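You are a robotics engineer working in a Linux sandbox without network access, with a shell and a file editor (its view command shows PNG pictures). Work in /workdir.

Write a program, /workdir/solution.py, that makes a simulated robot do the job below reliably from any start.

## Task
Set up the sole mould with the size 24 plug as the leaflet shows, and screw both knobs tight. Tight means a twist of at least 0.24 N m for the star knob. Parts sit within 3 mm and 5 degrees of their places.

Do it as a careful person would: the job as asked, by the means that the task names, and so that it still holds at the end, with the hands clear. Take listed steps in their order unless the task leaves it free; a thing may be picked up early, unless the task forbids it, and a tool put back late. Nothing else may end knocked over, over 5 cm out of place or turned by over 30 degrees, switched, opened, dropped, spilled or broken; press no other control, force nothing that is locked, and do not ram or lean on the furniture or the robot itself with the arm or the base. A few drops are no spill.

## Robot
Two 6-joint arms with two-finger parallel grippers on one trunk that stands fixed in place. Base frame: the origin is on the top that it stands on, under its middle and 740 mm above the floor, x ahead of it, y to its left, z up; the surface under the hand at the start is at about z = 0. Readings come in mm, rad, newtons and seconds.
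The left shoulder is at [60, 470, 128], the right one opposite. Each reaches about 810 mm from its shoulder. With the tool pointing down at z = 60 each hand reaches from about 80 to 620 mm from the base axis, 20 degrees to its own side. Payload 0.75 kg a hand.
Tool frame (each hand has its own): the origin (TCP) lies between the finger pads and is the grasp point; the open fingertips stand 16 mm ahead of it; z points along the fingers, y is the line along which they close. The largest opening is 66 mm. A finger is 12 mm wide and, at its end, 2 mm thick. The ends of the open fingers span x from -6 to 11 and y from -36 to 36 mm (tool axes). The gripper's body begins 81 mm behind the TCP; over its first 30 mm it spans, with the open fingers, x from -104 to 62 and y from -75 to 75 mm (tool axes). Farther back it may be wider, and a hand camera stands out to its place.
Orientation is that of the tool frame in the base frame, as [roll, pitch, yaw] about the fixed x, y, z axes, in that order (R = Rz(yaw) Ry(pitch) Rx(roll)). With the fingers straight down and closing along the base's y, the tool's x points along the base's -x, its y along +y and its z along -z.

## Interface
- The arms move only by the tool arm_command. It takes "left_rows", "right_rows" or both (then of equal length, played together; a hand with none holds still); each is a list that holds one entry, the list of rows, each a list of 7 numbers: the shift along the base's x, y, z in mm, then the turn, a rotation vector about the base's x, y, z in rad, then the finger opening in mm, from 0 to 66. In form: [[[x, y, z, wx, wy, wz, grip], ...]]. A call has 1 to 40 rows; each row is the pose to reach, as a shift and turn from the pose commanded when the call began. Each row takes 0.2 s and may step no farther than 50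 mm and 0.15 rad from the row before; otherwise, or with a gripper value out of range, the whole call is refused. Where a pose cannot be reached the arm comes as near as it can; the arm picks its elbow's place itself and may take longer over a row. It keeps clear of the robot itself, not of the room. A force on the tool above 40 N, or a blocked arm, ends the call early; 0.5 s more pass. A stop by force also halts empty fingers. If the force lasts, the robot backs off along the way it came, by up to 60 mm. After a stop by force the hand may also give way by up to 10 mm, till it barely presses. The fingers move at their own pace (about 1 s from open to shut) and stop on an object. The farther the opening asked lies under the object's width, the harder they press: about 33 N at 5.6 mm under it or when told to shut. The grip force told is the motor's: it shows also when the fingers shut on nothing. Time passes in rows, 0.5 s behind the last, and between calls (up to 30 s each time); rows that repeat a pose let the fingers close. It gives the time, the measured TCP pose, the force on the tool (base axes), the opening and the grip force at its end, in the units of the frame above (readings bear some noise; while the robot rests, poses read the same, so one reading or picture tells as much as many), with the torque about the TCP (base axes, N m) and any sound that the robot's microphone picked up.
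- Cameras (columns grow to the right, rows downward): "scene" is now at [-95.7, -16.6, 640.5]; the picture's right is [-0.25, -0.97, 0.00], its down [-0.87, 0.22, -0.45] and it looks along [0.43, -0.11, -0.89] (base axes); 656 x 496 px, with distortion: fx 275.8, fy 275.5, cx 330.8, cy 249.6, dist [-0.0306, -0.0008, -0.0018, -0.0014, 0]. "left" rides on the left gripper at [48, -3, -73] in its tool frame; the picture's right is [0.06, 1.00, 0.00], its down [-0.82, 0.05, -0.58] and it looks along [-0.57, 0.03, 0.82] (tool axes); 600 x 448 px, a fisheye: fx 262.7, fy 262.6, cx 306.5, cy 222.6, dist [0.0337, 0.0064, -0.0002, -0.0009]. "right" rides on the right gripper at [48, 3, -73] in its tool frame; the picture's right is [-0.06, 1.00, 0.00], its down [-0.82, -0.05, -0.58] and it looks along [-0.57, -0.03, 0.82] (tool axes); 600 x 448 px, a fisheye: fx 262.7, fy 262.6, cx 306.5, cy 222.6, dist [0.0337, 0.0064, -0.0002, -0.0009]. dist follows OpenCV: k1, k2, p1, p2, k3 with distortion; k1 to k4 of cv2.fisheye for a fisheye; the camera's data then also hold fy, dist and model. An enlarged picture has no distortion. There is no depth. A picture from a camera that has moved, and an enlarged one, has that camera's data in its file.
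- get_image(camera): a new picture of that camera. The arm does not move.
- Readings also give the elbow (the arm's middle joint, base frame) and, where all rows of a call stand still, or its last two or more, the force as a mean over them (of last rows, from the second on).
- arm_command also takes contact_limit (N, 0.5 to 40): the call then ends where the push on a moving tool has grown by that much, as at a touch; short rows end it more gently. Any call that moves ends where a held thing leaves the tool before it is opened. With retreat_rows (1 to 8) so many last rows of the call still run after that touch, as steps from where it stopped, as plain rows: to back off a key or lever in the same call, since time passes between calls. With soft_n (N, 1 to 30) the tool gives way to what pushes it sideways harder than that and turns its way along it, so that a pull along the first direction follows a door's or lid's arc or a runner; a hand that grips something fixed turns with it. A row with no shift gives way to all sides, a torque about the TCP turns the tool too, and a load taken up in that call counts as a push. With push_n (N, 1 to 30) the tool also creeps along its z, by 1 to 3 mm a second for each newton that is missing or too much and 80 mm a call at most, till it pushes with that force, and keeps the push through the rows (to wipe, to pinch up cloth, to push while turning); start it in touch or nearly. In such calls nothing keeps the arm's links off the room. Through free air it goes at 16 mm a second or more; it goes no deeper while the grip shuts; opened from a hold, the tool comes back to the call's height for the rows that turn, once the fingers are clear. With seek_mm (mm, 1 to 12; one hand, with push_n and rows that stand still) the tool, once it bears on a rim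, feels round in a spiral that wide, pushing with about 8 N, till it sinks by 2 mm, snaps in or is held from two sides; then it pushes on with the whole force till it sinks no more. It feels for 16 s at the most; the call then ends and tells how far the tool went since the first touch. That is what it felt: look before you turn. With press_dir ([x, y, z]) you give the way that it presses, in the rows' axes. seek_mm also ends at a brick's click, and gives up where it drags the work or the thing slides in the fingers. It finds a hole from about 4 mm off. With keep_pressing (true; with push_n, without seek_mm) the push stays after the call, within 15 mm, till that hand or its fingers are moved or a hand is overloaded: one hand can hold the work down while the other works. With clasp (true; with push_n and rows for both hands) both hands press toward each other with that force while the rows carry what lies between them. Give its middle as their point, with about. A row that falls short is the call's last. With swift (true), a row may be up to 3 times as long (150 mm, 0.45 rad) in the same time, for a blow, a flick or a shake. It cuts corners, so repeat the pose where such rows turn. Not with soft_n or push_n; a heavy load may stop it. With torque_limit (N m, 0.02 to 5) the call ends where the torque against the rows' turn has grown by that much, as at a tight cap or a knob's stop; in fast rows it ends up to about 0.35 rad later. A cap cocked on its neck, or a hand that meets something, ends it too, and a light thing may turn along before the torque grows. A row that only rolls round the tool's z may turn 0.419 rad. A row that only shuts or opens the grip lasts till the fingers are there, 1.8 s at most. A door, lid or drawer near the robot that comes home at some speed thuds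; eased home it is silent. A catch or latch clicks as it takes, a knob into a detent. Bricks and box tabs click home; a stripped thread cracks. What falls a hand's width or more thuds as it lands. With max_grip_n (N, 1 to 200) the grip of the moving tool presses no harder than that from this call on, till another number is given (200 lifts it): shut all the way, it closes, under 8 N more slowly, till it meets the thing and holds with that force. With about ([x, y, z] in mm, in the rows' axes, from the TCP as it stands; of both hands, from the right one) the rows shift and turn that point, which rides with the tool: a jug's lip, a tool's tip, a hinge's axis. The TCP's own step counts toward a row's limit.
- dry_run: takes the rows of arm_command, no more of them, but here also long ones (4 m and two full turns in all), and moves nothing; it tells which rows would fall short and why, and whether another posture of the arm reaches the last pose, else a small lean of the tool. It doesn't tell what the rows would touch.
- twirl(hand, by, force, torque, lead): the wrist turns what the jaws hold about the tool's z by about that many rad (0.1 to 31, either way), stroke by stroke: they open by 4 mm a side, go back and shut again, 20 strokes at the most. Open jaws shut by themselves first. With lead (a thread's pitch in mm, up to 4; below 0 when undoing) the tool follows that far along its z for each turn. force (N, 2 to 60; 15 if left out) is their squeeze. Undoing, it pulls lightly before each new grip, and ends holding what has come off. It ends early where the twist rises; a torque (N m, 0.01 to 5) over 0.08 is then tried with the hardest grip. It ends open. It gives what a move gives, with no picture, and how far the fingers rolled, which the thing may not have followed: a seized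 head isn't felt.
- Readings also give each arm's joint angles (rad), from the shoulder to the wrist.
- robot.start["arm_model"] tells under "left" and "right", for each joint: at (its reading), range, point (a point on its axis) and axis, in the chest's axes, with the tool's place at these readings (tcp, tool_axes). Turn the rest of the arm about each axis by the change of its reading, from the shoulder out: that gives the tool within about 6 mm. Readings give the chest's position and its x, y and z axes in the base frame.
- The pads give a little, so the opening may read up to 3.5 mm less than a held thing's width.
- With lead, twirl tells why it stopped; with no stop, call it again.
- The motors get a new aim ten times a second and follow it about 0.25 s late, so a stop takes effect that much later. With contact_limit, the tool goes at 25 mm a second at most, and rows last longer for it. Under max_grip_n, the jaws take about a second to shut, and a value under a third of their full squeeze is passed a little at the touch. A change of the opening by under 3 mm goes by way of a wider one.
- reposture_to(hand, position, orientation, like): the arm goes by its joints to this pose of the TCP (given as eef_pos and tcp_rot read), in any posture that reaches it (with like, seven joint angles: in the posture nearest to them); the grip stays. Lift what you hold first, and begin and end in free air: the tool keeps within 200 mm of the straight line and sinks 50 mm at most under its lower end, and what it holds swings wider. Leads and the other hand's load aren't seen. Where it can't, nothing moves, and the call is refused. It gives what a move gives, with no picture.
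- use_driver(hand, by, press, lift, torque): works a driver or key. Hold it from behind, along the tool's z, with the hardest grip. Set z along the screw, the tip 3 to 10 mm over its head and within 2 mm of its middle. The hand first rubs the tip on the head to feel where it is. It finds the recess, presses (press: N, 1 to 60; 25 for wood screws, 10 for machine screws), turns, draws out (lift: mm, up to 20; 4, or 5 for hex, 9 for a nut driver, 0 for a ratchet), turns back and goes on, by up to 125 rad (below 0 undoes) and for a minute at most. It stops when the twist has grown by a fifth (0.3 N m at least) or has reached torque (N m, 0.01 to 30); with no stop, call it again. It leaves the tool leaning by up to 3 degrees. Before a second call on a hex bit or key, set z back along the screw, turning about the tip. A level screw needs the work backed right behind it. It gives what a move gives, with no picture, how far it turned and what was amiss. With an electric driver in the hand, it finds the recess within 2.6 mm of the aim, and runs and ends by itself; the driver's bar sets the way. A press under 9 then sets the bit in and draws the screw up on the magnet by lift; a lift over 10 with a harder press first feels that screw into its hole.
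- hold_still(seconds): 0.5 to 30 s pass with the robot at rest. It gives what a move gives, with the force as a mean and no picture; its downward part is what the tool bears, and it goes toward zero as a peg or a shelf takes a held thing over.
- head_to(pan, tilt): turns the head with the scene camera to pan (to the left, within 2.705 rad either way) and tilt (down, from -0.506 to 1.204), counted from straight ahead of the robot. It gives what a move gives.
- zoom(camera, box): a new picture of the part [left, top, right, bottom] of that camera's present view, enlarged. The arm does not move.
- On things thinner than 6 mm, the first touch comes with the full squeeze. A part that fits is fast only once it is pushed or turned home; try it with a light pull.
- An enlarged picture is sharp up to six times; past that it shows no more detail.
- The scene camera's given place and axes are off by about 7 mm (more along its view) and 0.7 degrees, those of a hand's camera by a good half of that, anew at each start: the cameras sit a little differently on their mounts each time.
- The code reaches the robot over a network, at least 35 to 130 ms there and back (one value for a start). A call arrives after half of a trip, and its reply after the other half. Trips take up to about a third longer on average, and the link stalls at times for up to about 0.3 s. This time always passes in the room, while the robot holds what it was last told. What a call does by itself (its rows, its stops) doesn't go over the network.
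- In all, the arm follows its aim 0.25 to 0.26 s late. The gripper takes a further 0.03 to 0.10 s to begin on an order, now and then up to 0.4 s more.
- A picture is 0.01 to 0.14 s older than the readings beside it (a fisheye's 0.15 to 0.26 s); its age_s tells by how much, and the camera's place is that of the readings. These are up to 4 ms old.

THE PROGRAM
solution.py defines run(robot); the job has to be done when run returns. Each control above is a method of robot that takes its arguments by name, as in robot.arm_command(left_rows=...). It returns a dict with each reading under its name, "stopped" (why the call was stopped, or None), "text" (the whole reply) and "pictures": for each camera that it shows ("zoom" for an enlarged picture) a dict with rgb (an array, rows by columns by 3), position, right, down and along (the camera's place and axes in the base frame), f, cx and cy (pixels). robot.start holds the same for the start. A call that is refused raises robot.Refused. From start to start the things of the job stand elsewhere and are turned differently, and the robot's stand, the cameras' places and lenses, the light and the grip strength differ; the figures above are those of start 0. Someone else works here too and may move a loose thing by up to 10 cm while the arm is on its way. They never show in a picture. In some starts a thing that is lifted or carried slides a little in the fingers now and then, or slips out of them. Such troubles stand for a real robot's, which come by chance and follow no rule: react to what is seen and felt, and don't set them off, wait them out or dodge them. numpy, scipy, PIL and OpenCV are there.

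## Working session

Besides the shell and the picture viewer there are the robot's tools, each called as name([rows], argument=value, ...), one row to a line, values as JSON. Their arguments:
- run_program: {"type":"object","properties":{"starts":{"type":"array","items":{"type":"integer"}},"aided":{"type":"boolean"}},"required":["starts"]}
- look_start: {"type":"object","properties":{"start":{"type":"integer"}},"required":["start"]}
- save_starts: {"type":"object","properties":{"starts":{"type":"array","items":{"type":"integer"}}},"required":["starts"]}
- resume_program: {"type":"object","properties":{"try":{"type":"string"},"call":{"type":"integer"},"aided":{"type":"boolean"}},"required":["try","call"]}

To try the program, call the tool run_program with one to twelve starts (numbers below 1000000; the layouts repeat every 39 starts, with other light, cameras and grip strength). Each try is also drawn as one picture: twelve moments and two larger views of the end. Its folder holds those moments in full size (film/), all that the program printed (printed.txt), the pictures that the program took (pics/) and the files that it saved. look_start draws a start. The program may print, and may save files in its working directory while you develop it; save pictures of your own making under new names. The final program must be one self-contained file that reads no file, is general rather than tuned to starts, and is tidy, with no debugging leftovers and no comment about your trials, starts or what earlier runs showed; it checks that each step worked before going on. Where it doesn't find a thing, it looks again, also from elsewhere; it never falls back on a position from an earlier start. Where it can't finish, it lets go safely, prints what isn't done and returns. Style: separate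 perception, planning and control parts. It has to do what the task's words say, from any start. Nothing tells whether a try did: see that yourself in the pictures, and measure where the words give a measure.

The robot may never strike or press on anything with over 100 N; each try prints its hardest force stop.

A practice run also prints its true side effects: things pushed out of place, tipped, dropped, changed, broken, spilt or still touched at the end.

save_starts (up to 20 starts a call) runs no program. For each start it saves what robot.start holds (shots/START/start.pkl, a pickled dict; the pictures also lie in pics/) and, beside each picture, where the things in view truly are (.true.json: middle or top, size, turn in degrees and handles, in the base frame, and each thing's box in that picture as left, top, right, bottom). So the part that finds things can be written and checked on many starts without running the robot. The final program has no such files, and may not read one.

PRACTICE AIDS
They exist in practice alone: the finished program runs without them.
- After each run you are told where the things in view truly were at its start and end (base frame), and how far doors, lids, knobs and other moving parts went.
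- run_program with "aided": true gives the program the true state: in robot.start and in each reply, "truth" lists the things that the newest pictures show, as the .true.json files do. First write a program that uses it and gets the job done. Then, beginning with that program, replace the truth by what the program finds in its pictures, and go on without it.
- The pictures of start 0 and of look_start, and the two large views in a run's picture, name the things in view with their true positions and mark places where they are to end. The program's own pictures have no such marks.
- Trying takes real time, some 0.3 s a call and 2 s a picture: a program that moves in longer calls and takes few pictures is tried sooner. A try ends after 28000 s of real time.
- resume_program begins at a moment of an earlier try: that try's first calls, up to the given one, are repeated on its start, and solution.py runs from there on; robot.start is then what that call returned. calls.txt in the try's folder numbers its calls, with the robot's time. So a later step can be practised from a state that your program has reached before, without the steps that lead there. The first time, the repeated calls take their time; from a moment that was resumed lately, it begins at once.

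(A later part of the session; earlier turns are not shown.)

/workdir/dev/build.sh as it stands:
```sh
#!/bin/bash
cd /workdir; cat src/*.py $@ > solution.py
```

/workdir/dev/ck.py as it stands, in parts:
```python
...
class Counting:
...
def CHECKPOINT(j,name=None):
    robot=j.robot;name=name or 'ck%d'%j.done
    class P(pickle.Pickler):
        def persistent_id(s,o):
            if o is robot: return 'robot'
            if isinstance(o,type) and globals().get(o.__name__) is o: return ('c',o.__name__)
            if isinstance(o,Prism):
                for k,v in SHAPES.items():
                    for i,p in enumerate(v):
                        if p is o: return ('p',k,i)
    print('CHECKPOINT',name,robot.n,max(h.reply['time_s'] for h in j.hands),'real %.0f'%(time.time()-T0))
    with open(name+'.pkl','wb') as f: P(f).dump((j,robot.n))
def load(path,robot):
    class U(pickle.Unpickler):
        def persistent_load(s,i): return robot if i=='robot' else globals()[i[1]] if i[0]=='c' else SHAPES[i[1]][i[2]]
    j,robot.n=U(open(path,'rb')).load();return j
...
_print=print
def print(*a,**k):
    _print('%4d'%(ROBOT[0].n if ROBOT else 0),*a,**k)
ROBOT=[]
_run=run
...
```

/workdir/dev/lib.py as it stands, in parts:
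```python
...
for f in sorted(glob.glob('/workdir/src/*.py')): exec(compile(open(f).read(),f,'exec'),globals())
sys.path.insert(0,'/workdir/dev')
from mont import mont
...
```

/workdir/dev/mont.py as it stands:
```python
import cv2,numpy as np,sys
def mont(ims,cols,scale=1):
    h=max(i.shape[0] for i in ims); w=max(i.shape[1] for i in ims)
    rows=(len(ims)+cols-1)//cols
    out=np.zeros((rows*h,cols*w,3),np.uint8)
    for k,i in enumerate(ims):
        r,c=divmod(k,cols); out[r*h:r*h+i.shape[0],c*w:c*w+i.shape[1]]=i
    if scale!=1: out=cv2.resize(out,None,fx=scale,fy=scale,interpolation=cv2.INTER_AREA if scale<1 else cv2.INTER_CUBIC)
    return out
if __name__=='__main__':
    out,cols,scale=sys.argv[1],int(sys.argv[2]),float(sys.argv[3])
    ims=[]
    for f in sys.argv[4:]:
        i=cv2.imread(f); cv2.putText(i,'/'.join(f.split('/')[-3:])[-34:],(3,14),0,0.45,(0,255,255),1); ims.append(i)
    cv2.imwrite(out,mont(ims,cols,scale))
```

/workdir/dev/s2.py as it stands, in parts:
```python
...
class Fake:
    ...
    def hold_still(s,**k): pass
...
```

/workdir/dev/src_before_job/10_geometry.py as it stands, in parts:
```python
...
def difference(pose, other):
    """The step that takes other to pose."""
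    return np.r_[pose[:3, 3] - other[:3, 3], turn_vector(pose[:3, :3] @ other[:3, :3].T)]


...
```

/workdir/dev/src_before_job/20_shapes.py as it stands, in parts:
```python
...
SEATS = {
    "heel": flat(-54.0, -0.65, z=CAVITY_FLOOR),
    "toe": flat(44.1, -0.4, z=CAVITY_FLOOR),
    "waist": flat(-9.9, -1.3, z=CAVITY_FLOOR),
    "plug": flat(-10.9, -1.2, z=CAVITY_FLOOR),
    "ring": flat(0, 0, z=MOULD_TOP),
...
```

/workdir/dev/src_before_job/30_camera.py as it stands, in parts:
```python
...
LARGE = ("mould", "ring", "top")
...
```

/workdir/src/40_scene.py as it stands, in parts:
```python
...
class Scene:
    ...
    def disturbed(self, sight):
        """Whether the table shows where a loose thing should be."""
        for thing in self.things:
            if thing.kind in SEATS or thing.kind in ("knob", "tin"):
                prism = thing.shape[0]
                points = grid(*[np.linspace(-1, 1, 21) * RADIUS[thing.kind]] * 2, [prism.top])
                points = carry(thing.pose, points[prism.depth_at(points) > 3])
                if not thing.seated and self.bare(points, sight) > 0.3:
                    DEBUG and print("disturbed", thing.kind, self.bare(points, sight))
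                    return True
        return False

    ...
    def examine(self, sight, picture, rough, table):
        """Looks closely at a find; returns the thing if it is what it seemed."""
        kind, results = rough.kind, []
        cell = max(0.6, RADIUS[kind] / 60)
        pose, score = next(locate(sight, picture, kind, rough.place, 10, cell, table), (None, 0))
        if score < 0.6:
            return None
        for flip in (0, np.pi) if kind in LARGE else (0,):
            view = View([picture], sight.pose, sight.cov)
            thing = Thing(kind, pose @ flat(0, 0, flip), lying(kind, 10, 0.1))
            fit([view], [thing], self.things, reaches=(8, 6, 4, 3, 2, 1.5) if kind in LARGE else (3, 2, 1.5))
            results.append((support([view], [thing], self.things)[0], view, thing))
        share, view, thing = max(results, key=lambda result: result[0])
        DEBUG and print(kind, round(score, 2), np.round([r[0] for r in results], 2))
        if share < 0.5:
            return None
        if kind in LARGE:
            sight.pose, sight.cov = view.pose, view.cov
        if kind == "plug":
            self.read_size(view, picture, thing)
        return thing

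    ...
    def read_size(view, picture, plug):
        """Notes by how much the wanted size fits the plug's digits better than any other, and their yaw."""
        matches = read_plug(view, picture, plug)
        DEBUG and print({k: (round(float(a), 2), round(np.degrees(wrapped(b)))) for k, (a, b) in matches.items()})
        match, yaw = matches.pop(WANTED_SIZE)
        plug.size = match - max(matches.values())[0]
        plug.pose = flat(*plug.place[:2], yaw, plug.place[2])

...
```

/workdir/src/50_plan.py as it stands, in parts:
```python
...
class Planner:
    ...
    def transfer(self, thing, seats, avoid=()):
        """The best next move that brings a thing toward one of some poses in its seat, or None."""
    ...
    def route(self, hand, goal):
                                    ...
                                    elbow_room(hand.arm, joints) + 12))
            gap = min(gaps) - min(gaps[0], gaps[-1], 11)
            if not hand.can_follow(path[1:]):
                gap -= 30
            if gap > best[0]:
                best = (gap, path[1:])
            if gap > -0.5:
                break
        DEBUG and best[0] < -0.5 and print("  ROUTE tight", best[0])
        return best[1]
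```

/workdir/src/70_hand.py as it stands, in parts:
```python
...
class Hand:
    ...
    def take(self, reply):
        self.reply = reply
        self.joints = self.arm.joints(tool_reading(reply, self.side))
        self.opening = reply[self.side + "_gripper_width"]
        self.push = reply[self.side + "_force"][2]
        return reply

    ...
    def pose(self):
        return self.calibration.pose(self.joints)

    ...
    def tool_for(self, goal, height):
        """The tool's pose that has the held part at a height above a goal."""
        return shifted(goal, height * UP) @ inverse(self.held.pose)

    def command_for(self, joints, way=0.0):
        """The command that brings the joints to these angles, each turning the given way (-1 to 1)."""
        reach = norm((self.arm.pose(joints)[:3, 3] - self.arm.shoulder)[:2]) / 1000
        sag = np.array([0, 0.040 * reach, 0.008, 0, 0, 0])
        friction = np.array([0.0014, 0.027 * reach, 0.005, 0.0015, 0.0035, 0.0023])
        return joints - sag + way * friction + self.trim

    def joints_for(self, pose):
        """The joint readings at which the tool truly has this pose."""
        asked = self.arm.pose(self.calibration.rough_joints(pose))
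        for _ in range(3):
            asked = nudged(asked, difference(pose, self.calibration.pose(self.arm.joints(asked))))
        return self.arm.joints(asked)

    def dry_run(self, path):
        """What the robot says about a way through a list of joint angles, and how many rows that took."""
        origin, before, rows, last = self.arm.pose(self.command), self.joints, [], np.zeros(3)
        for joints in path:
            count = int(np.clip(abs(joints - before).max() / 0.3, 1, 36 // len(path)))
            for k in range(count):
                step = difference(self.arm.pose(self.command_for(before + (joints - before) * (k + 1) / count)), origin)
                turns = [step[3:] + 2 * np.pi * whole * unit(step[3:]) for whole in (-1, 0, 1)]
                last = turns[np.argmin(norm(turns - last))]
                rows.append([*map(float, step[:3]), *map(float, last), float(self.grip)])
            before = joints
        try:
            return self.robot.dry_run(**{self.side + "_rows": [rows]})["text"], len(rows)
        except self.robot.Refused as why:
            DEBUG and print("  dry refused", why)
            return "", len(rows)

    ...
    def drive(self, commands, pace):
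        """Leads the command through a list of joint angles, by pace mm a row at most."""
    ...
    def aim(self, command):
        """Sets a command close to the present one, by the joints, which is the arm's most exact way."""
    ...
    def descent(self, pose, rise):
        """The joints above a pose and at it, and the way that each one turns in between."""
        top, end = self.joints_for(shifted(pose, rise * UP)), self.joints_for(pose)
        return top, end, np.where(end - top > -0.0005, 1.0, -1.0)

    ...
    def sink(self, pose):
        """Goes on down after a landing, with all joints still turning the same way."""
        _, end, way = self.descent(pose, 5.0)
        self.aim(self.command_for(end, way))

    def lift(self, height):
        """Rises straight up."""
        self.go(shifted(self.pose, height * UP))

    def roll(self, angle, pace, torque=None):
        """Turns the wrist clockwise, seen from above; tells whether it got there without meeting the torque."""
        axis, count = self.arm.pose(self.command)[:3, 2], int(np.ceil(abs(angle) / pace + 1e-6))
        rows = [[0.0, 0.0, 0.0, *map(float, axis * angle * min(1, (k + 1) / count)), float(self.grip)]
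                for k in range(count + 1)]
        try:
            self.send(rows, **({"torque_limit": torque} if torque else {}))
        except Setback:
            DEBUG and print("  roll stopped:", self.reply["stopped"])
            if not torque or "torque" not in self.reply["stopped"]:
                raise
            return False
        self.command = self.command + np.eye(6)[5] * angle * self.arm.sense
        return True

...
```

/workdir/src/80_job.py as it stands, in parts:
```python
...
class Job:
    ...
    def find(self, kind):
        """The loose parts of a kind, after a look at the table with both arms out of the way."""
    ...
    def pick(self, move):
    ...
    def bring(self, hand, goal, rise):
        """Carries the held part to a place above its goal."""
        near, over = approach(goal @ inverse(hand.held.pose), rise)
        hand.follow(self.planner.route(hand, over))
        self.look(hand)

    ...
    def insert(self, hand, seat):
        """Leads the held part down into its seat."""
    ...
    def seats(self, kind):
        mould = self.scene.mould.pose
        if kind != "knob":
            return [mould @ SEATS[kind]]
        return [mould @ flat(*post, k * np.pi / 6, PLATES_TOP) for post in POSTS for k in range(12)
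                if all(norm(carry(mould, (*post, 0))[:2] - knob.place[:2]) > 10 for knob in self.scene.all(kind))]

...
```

```bash
cd /workdir; cat > dev/ed.py <<'EOF'
def sub(f,a,b,n=1):
    f='/workdir/src/'+f;s=open(f).read(); assert s.count(a)>=1,(f,a); open(f,'w').write(s.replace(a,b) if n==0 else s.replace(a,b,n))
EOF
sed -i 's/DEBUG and print(/DEBUG and log(/; s/and print("  dry/and log("  dry/; s/and print("  ROUTE/and log("  ROUTE/' src/*.py; grep -n "print(" src/*.py | cut -c1-120
cat > src/01_debug.py <<'EOF'
DEBUG = True
log = print
EOF
python3 - <<'EOF'
import sys;sys.path.insert(0,'/workdir/dev')
from ed import sub
sub('70_hand.py',"int(np.ceil(abs(angle) / pace + 1e-6))","min(39, 1 + int(abs(angle) / pace))")
sub('40_scene.py','thing.kind in SEATS or thing.kind in ("knob", "tin")','thing.kind in SEATS or thing.kind == "knob"')
sub('40_scene.py','if share < 0.5:','if share < (0.62 if kind in LARGE else 0.5):')
sub('40_scene.py','plug.size = match - max(matches.values())[0]','plug.size = match - max(max(matches.values())[0], 0.55)')
s=open('/workdir/dev/ck.py').read()
s=s.replace('''def print(*a,**k):
    _print('%4d'%(ROBOT[0].n if ROBOT else 0),*a,**k)
''','''def log(*a,**k):
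    with open('log.txt','a') as f: _print('%4d'%(ROBOT[0].n if ROBOT else 0),*a,**k,file=f)
def print(*a,**k):
    log(*a,**k)
    if a[0]!='Done:': _print('%4d'%(ROBOT[0].n if ROBOT else 0),' '.join(map(str,a))[:110])
''').replace("    print('CHECKPOINT'","    log('CHECKPOINT'")
s+='''def resume(robot,path):
    robot=Counting(robot);ROBOT.append(robot);return load('/workdir/runs/'+path+'.pkl',robot)
'''
open('/workdir/dev/ck.py','w').write(s)
EOF
cat > dev/x4.py <<'EOF'
def run(robot):
    j=resume(robot,'031_start1/ck4');kind='ring'
    m=j.planner.transfer(j.find(kind)[0],j.seats(kind));hand=m.hand;j.pick(m);CHECKPOINT(j,'picked')
    j.bring(hand,m.goal,50.);print('trim',hand.trim*1000,'q',hand.joints)
    T=hand.tool_for(m.goal,60)
    def show(tag,end): print(tag,(difference(hand.pose,hand.calibration.pose(end))*[1,1,1,57,57,57]).round(1),((hand.joints-hand.command)*1000).round(1),hand.push)
    for k in range(8):
        top,end,way=hand.descent(T,5 if k<5 else 12)
        hand.aim(hand.command_for(top-.004*way,-way));show('up  ',top)
        hand.aim(hand.command_for(end,way));show('down',end)
        hand.landings+=1;hand.trim=hand.trim+(end-hand.joints)/min(hand.landings,3)
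    print(way,hand.trim*1000)
    for h in (57,54,51,48,45):
        T=hand.tool_for(m.goal,h);hand.sink(T);show('sink',hand.joints_for(T))
    for k in range(3):
        hand.sink(T);show('same',hand.joints_for(T))
EOF
dev/build.sh dev/ck.py dev/x4.py; grep CHECKPOINT runs/031_start1/printed.txt; sed -n '247p' runs/031_start1/calls.txt; ls runs/031_start4/pics | sed -n 1,400p | tr '\n' ' ' | cut -c1-600
```

```text
src/80_job.py:361:                    print("While letting go:", why)
src/80_job.py:369:                print("Done:", NAMES[STEPS[self.done]])
src/80_job.py:374:                print("Setback:", why)
src/90_main.py:4:        print("Not done:", ", ".join(NAMES[kind] for kind in STEPS[job.done:]))
src/90_main.py:8:        print("The hands are not parked:", why)
  66 CHECKPOINT ck1 66 82.7 real 118
 151 CHECKPOINT ck2 151 191.4 real 248
 199 CHECKPOINT ck3 199 245.7 real 312
 247 CHECKPOINT ck4 247 301.4 real 375
247 301.4 s get_image
000_left.json 000_left.png 000_right.json 000_right.png 000_scene.json 000_scene.png 008_scene.json 008_scene.png 009_zoom.json 009_zoom.png 010_zoom.json 010_zoom.png 012_zoom.json 012_zoom.png 013_zoom.json 013_zoom.png 015_zoom.json 015_zoom.png 016_zoom.json 016_zoom.png 018_zoom.json 018_zoom.png 019_zoom.json 019_zoom.png 020_zoom.json 020_zoom.png 021_zoom.json 021_zoom.png 022_zoom.json 022_zoom.png 023_zoom.json 023_zoom.png 028_left.json 028_left.png 029_zoom.json 029_zoom.png 030_left.json 030_left.png 034_left.json 034_left.png 038_left.json 038_left.png 041_left.json 041_left.png 
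```

resume_program(try="031_start1", call=247, aided=true)

```text
start 1: the program crashed; ended at 340 s after 36 calls; force stops 0; side effects: mould ring is still touched; mould ring does not stay where it was left; picture: runs/032_start1/film.png
truly, at the start (base frame, mm): heel insert middle [265.0, -113.0, 8.0], turned 106.0 degrees; waist insert middle [169.0, -33.0, 8.0], turned 169.0 degrees; toe insert middle [320.0, 354.0, 8.0], turned -79.0 degrees; size plug middle [187.0, -180.0, 8.0], turned -91.0 degrees; ring plate middle [311.0, 166.0, 7.0], turned -8.0 degrees; top plate middle [444.0, -366.0, 22.0], turned -102.0 degrees; star knob middle [487.0, -82.0, 14.0], turned 133.0 degrees; star knob middle [239.0, -258.0, 14.0], turned 121.0 degrees; mould leaflet middle [634.0, -70.0, 133.0], turned -90.0 degrees; size plug middle [255.0, -380.0, 8.0], turned -90.0 degrees; size plug middle [310.0, -410.0, 8.0], turned -90.0 degrees
truly, at the end (base frame, mm): heel insert middle [364.0, -17.0, 26.0], turned -91.0 degrees; waist insert middle [363.0, -61.0, 26.0], turned -90.0 degrees; toe insert middle [364.0, -115.0, 26.0], turned -90.0 degrees; size plug middle [364.0, -60.0, 26.0], turned -93.0 degrees; ring plate middle [365.0, -70.0, 92.0], turned -90.0 degrees; top plate middle [444.0, -366.0, 22.0], turned -102.0 degrees; star knob middle [487.0, -82.0, 14.0], turned 133.0 degrees; star knob middle [239.0, -258.0, 14.0], turned 121.0 degrees; size plug middle [310.0, -410.0, 8.0], turned -90.0 degrees; mould leaflet middle [634.0, -70.0, 133.0], turned -90.0 degrees; size plug middle [255.0, -380.0, 8.0], turned -90.0 degrees; sealed wax tin middle [645.0, -470.0, 30.0], turned -78.0 degrees
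 267 trim [ 2.11  2.71  2.44 -1.75  4.2  -3.28] q [ 1.09  0.69  0.92  0.08  1.28 -0.5 ]
 268 up   [ 1.2  6.9 10.1  0.5 -0.1  0.6] [-1.7 17.4 22.3 -0.6 10.9  5.5] -6.1
 269 down [-1.6  2.6 -9.3  1.4  0.6  0.3] [-2.  17.4  4.6 -4.2  8.9 14.5] -3.0
 270 up   [ 1.   2.2 -5.   1.   0.4  0. ] [ 2.1 65.1 11.7  0.7 12.4  5.9] -8.2
 271 down [-0.2  0.1 -4.3  0.3  0.3 -0.1] [-2.8 24.8  4.7 -1.1  9.  10.8] -3.5
 272 up   [ 0.2  2.2 -7.6  0.9  0.4 -0.2] [ 2.2 66.4 25.2  4.9  0.2 -2. ] -8.2
 273 down [ 0.6  1.2 -9.5  0.5  0.1  0.1] [-3.8 28.3 22.  -3.8 -6.9 10.1] -4.6
 274 up   [-0.   1.4 -2.4  0.8  0.2 -0.2] [ 3.6 67.1 16.9  1.1  6.8  0.6] -8.5
 275 down [ 0.7 -0.   0.8  0.1  0.   0.1] [-3.7 26.4  2.3 -3.9 10.3 13.7] -3.3
 276 up   [-0.4  1.6  0.9  0.4 -0.1 -0.2] [ 4.4 58.6 21.7 -0.8  3.4  2.3] -7.6
 277 down [ 0.3 -0.2  2.6 -0.4 -0.2  0. ] [-3.  17.9 12.1 -4.   0.3 12.5] -3.8
 278 up   [ 0.4  1.3  5.1  0.1 -0.1 -0.2] [ 2.3 54.3 13.8  2.   7.8  1.7] -8.1
 279 down [ 0.7  0.3  4.3 -0.3 -0.3 -0.2] [-4.  15.8  7.4 -4.8  6.1  8.3] -3.4
 280 up   [-0.4  1.3  2.9  0.2  0.1  0.1] [ 2.9 53.5 17.8  2.7  5.6  4.9] -8.4
 281 down [ 0.2 -0.5  3.4 -0.2 -0.1 -0. ] [-3.5 18.6  0.8 -3.6 10.2 11. ] -3.5
 282 up   [-0.7  1.8 -1.6  0.5  0.2  0.2] [ 3.6 55.1 25.4  0.7 -0.2  6.8] -8.3
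 283 down [-0.3  0.3 -0.4 -0.1  0.1 -0. ] [-4.3 17.4 11.6 -0.4  3.1  8.8] -4.5
Traceback (most recent call last):
  File "solution.py", line 1933, in run
    print(way,hand.trim*1000)
    ~~~~~^^^^^^^^^^^^^^^^^^^^
  File "solution.py", line 1915, in print
    if a[0]!='Done:': _print('%4d'%(ROBOT[0].n if ROBOT else 0),' '.join(map(str,a))[:110])
       ^^^^^^^^^^^^^
ValueError: The truth value of an array with more than one element is ambiguous. Use a.any() or a.all()
```

```bash
cd /workdir; sed -i "s/if a\[0\]!='Done:'/if str(a[0])!='Done:'/" dev/ck.py; grep CHECK runs/032_start1/log.txt; ls runs/032_start1; cat > dev/x4.py <<'EOF'
def run(robot):
    j=resume(robot,'031_start1/ck4');kind='ring';R=j.robot
    m=j.planner.transfer(j.find(kind)[0],j.seats(kind));hand=m.hand;j.pick(m)
    j.bring(hand,m.goal,80.)
    def show(tag,end): log(tag,hand.reply['time_s'],(difference(hand.pose,hand.calibration.pose(end))*[1,1,1,57,57,57]).round(1),((hand.joints-hand.command)*1000).round(1),hand.reply[hand.side+'_force'])
    show('start',hand.joints)
    for h in range(130,45,-5):
        T=hand.tool_for(m.goal,h);hand.sink(T);show('sink%d'%h,hand.joints_for(T))
    for k in range(4):
        hand.sink(T);show('same',hand.joints_for(T))
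    for k in range(4):
        hand.take(R.hold_still(seconds=5.));show('hold',hand.joints_for(T))
    hand.lift(70);show('lift',hand.joints)
    for h in range(110,45,-5):
        T=hand.tool_for(m.goal,h);_,end,way=hand.descent(T,5);hand.drive([hand.command_for(end,way)],3.);show('rows%d'%h,end)
EOF
dev/build.sh dev/ck.py dev/x4.py
```

```text
 264 CHECKPOINT picked 264 322.1 real 207
calls.txt
film
film.png
log.txt
picked.pkl
pics
printed.txt
solution.py
```

resume_program(try="031_start1", call=247, aided=true)

```text
start 1: the program ran to its end; ended at 386 s after 59 calls; force stops 0; side effects: mould ring is still touched; picture: runs/033_start1/film.png
truly, at the start (base frame, mm): heel insert middle [265.0, -113.0, 8.0], turned 106.0 degrees; waist insert middle [169.0, -33.0, 8.0], turned 169.0 degrees; toe insert middle [320.0, 354.0, 8.0], turned -79.0 degrees; size plug middle [187.0, -180.0, 8.0], turned -91.0 degrees; ring plate middle [311.0, 166.0, 7.0], turned -8.0 degrees; top plate middle [444.0, -366.0, 22.0], turned -102.0 degrees; star knob middle [487.0, -82.0, 14.0], turned 133.0 degrees; star knob middle [239.0, -258.0, 14.0], turned 121.0 degrees; mould leaflet middle [634.0, -70.0, 133.0], turned -90.0 degrees; size plug middle [255.0, -380.0, 8.0], turned -90.0 degrees; size plug middle [310.0, -410.0, 8.0], turned -90.0 degrees
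truly, at the end (base frame, mm): heel insert middle [364.0, -17.0, 26.0], turned -91.0 degrees; waist insert middle [363.0, -61.0, 26.0], turned -90.0 degrees; toe insert middle [364.0, -115.0, 26.0], turned -90.0 degrees; size plug middle [364.0, -60.0, 26.0], turned -93.0 degrees; ring plate middle [364.0, -69.0, 69.0], turned -90.0 degrees; top plate middle [444.0, -366.0, 22.0], turned -102.0 degrees; star knob middle [487.0, -82.0, 14.0], turned 133.0 degrees; star knob middle [239.0, -258.0, 14.0], turned 121.0 degrees; size plug middle [310.0, -410.0, 8.0], turned -90.0 degrees; mould leaflet middle [634.0, -70.0, 133.0], turned -90.0 degrees; size plug middle [255.0, -380.0, 8.0], turned -90.0 degrees; sealed wax tin middle [645.0, -470.0, 30.0], turned -78.0 degrees
```

```bash
cd /workdir; tail -41 runs/033_start1/log.txt
```

```text
 267   settle 1 [ 0.2  0.8 -0.3  0.2  0.1  0.2] mould 0.93/60 heel 0.99/17 toe 1.00/17 waist 0.99/20 knob 0.98/26
 267 start 326.1 [0. 0. 0. 0. 0. 0.] [ 3.5 17.8 20.5 -6.2  4.7  6.2] [-4.7, 8.8, -8.7]
 268 sink130 327.5 [-1.3  3.6  3.8 -0.1 -0.   0.1] [-3.4 13.2 31.6 -2.4 -4.9  4.5] [-4.3, 9.6, -8.6]
 269 sink125 328.3 [-0.7  1.8  6.8 -0.2 -0.1  0.2] [-2.7 25.2  0.2 -2.9 11.  10.3] [2.0, -3.2, -2.5]
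 270 sink120 329.1 [-0.6  2.1  1.5  0.2  0.2  0.4] [-3.1 28.9  9.7 -2.7  6.  13.1] [2.5, -4.4, -2.9]
 271 sink115 330.0 [-0.3  1.4  0.7  0.3  0.3  0.5] [-3.2 36.6 -2.  -2.2 12.5 15.1] [3.1, -5.0, -3.3]
 272 sink110 330.8 [-0.3  1.6 -5.8  0.7  0.4  0.3] [-3.1 39.5 13.4 -3.1  1.4  9.4] [4.6, -9.1, -2.4]
 273 sink105 331.6 [-0.3  1.4 -6.5  0.7  0.4  0.4] [-2.7 40.6 13.7 -3.8 -0.4 12.6] [3.9, -8.8, -3.9]
 274 sink100 332.4 [-0.2  1.3 -7.4  0.7  0.4  0.5] [-2.6 42.7 12.8 -4.4 -0.7 13.5] [5.7, -8.1, -3.7]
 275 sink95 333.2 [-0.9  1.6 -7.5  0.8  0.5  0.1] [-2.7 43.5 11.  -1.7  3.4  6.7] [4.5, -9.4, -2.9]
 276 sink90 334.1 [-1.   1.8 -8.6  0.9  0.6  0.1] [-3.  45.6 10.8 -0.9  4.2  6.6] [5.4, -9.5, -3.6]
 277 sink85 334.9 [-0.7  1.3 -6.7  0.8  0.5  0.2] [-2.6 45.7  4.7 -2.1  7.3  8.6] [3.6, -9.0, -3.9]
 278 sink80 335.7 [-1.2  1.5 -8.9  0.9  0.7  0.3] [-2.1 14.4  9.7 -2.   3.7 11. ] [0.5, -1.3, -3.4]
 279 sink75 336.5 [ -1.3   2.1 -11.2   1.1   0.7   0.4] [-2.  15.3 15.1 -3.1  0.2 13.2] [1.1, -1.8, -4.0]
 280 sink70 337.3 [ -1.1   2.1 -10.2   1.1   0.7   0.5] [-2.4 15.7 11.4 -3.3  3.4 13.7] [0.9, -1.6, -2.6]
 281 sink65 338.2 [-1.   2.1 -9.9  1.   0.6  0.4] [-2.4 15.2 11.4 -3.5  2.5 13.5] [1.1, -1.1, -4.0]
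 282 sink60 339.0 [-0.8  2.3 -9.   1.   0.6  0.5] [-2.9 14.9  8.8 -3.7  5.2 13.9] [1.3, -0.7, -3.0]
 283 sink55 339.8 [-1.   2.3 -9.3  1.   0.5  0.5] [-1.7 14.  11.5 -6.   2.2 16.2] [0.4, -1.8, -3.5]
 284 sink50 340.6 [-1.1  2.1 -9.7  1.1  0.6  0.6] [-1.7 16.5  8.1 -5.2  4.8 17.3] [0.0, 1.1, -3.6]
 285 same 341.4 [ -1.7   1.9 -10.4   1.    0.7   0.1] [-2.  16.9 10.1 -0.9  2.8  6.7] [1.1, 0.6, -2.9]
 286 same 342.1 [ -1.7   2.  -10.7   1.    0.7   0.1] [-2.1 16.6 11.6 -0.9  1.6  6.4] [0.3, -0.2, -3.6]
 287 same 342.9 [ -1.9   1.9 -10.6   1.1   0.7   0.1] [-1.3 18.1  8.3 -2.2  5.2  7.8] [-0.3, -0.8, -4.1]
 288 same 343.7 [ -1.9   1.9 -10.9   1.1   0.8   0. ] [-2.1 18.4  8.9  0.5  4.5  5.9] [-0.2, 0.7, -4.7]
 289 hold 349.3 [ -2.3   2.6 -12.6   1.3   0.8   0. ] [-1.4 18.6 13.4 -1.7  3.2  6.8] [-1.2, 1.1, -4.9]
 290 hold 354.9 [ -2.3   2.6 -13.9   1.4   0.9  -0. ] [-1.7 21.8 11.6 -0.8  4.6  6. ] [0.2, 0.6, -4.3]
 291 hold 360.4 [ -2.8   2.9 -14.9   1.5   0.9   0. ] [-1.  20.8 16.5 -1.3  1.4  6.5] [0.1, 0.1, -4.6]
 292 hold 366.0 [ -2.6   2.8 -15.9   1.6   1.   -0. ] [-1.2 24.2 13.3 -1.4  3.5  6.2] [-0.8, 1.4, -4.3]
 293 lift 368.0 [0. 0. 0. 0. 0. 0.] [ -3.3   9.1  44.   -1.3 -11.1   4. ] [-5.1, 8.1, -7.3]
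 294 rows110 370.4 [ -1.8   2.2 -14.6   1.7   1.1  -0.1] [-2.6 55.5 10.5  0.4 11.4  4.4] [4.9, -7.1, -5.7]
 295 rows105 371.6 [ -1.1   0.9 -12.    1.3   0.9   0.1] [-2.3 56.5  1.4 -0.7 11.1  8.6] [5.7, -11.2, -4.5]
 296 rows100 372.8 [ -1.2   1.3 -14.2   1.4   1.    0.1] [-2.9 56.3  8.8  0.8  5.8  7.7] [5.3, -11.7, -4.5]
 297 rows95 374.0 [ -1.8   1.9 -14.4   1.6   1.    0.1] [-1.9 56.   9.3 -1.3  9.   8.7] [5.9, -11.9, -4.7]
 298 rows90 375.1 [ -1.3   1.1 -11.    1.2   0.8   0.2] [-2.  53.6  3.3 -1.5  9.3  9.5] [6.0, -10.8, -3.5]
 299 rows85 376.4 [ -1.5   1.8 -13.1   1.4   1.    0.2] [-2.6 54.7  7.9  0.3  7.9 10.2] [5.2, -10.8, -4.2]
 300 rows80 378.9 [ -0.9   0.7 -11.4   1.    0.7   0.2] [-2.2 20.7  6.4 -0.9  2.3  8.3] [0.2, 0.1, -3.7]
 301 rows75 380.1 [-0.5  0.4 -8.5  0.9  0.6  0.2] [-2.4 21.7 -5.  -1.7 11.1  9.9] [0.4, 0.0, -2.1]
 302 rows70 381.3 [ -0.8   0.5 -10.7   0.9   0.4  -0.2] [-1.5 20.9  4.1 -3.5  2.4  2.5] [1.6, -4.0, -3.2]
 303 rows65 382.6 [ -1.4   0.6 -11.4   1.    0.5  -0.2] [-0.9 21.3  5.3 -2.4  2.4  3. ] [0.3, -0.1, -3.2]
 304 rows60 383.9 [ -1.5   0.9 -10.2   0.9   0.4  -0. ] [-0.2 18.   7.6 -4.7  1.2  7. ] [1.9, -4.2, -2.5]
 305 rows55 385.1 [-1.2  0.4 -8.8  0.9  0.3 -0.1] [ 0.  19.1  1.1 -5.9  4.8  6.9] [1.4, -2.7, -2.4]
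 306 rows50 386.3 [-1.6  1.1 -8.7  0.9  0.5 -0. ] [-1.  16.8  4.8 -2.6  5.2  6.9] [1.8, -3.4, -2.0]
```

```bash
cd /workdir; ls runs/031_start0/pics | grep -E "png" | tr '\n' ' ' | cut -c900-1500; echo; ls runs/031_start4/pics | grep png | tr '\n' ' '| cut -c1100-1900; grep -n get_image runs/031_start0/calls.txt | awk -F: '$1==237{print NR}'; grep -E "get_image|zoom" runs/031_start0/calls.txt | awk '$1==237{print "idx",NR}';  grep -E "get_image|zoom" runs/031_start4/calls.txt | awk '$1==285{print "idx",NR}'; ls runs/031_start0/pics/*.png | wc -l; grep -cE "get_image|zoom" runs/031_start0/calls.txt
```

```text
ng 192_left.png 194_left.png 197_left.png 202_left.png 206_left.png 209_left.png 211_left.png 215_left.png 221_scene.png 222_zoom.png 223_zoom.png 224_zoom.png 225_zoom.png 226_zoom.png 227_zoom.png 228_zoom.png 229_zoom.png 233_right.png 235_right.png 236_zoom.png 242_right.png 245_right.png 248_right.png 251_right.png 256_right.png 259_right.png 262_right.png 267_right.png 274_scene.png 275_zoom.png 276_zoom.png 277_zoom.png 278_zoom.png 279_zoom.png 280_zoom.png 281_zoom.png 282_zoom.png 283_zoom.png 286_scene.png 287_zoom.png 288_zoom.png 289_zoom.png 290_zoom.png 291_zoom.png 292_zoom.png 

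22_left.png 228_scene.png 229_zoom.png 230_zoom.png 231_zoom.png 232_zoom.png 233_zoom.png 234_zoom.png 235_zoom.png 236_zoom.png 241_right.png 242_zoom.png 243_right.png 246_right.png 249_right.png 256_right.png 258_right.png 259_zoom.png 265_right.png 276_right.png 278_right.png 281_right.png 286_right.png 290_right.png 294_right.png 299_scene.png 300_zoom.png 301_zoom.png 302_zoom.png 303_zoom.png 304_zoom.png 305_zoom.png 306_zoom.png 310_left.png 312_left.png 319_left.png 328_scene.png 329_zoom.png 330_zoom.png 331_zoom.png 332_zoom.png 333_zoom.png 334_zoom.png 335_zoom.png 339_left.png 341_left.png 348_left.png 352_left.png 354_left.png 357_left.png 362_left.png 366_left.png 369_left.png 371_left.png 373_left.png 377_left.png 383_scene.png 384_zoom.png 385_zoom.png 386_zoom.png 387_z
51
idx 93
idx 117
146
143
```

```bash
cd /workdir; python3 dev/mont.py /tmp/m.png 2 1.2 runs/031_start0/pics/267_right.png runs/031_start4/pics/319_left.png runs/031_start4/pics/348_left.png runs/031_start4/pics/294_right.png
```

```text
(no output)
```

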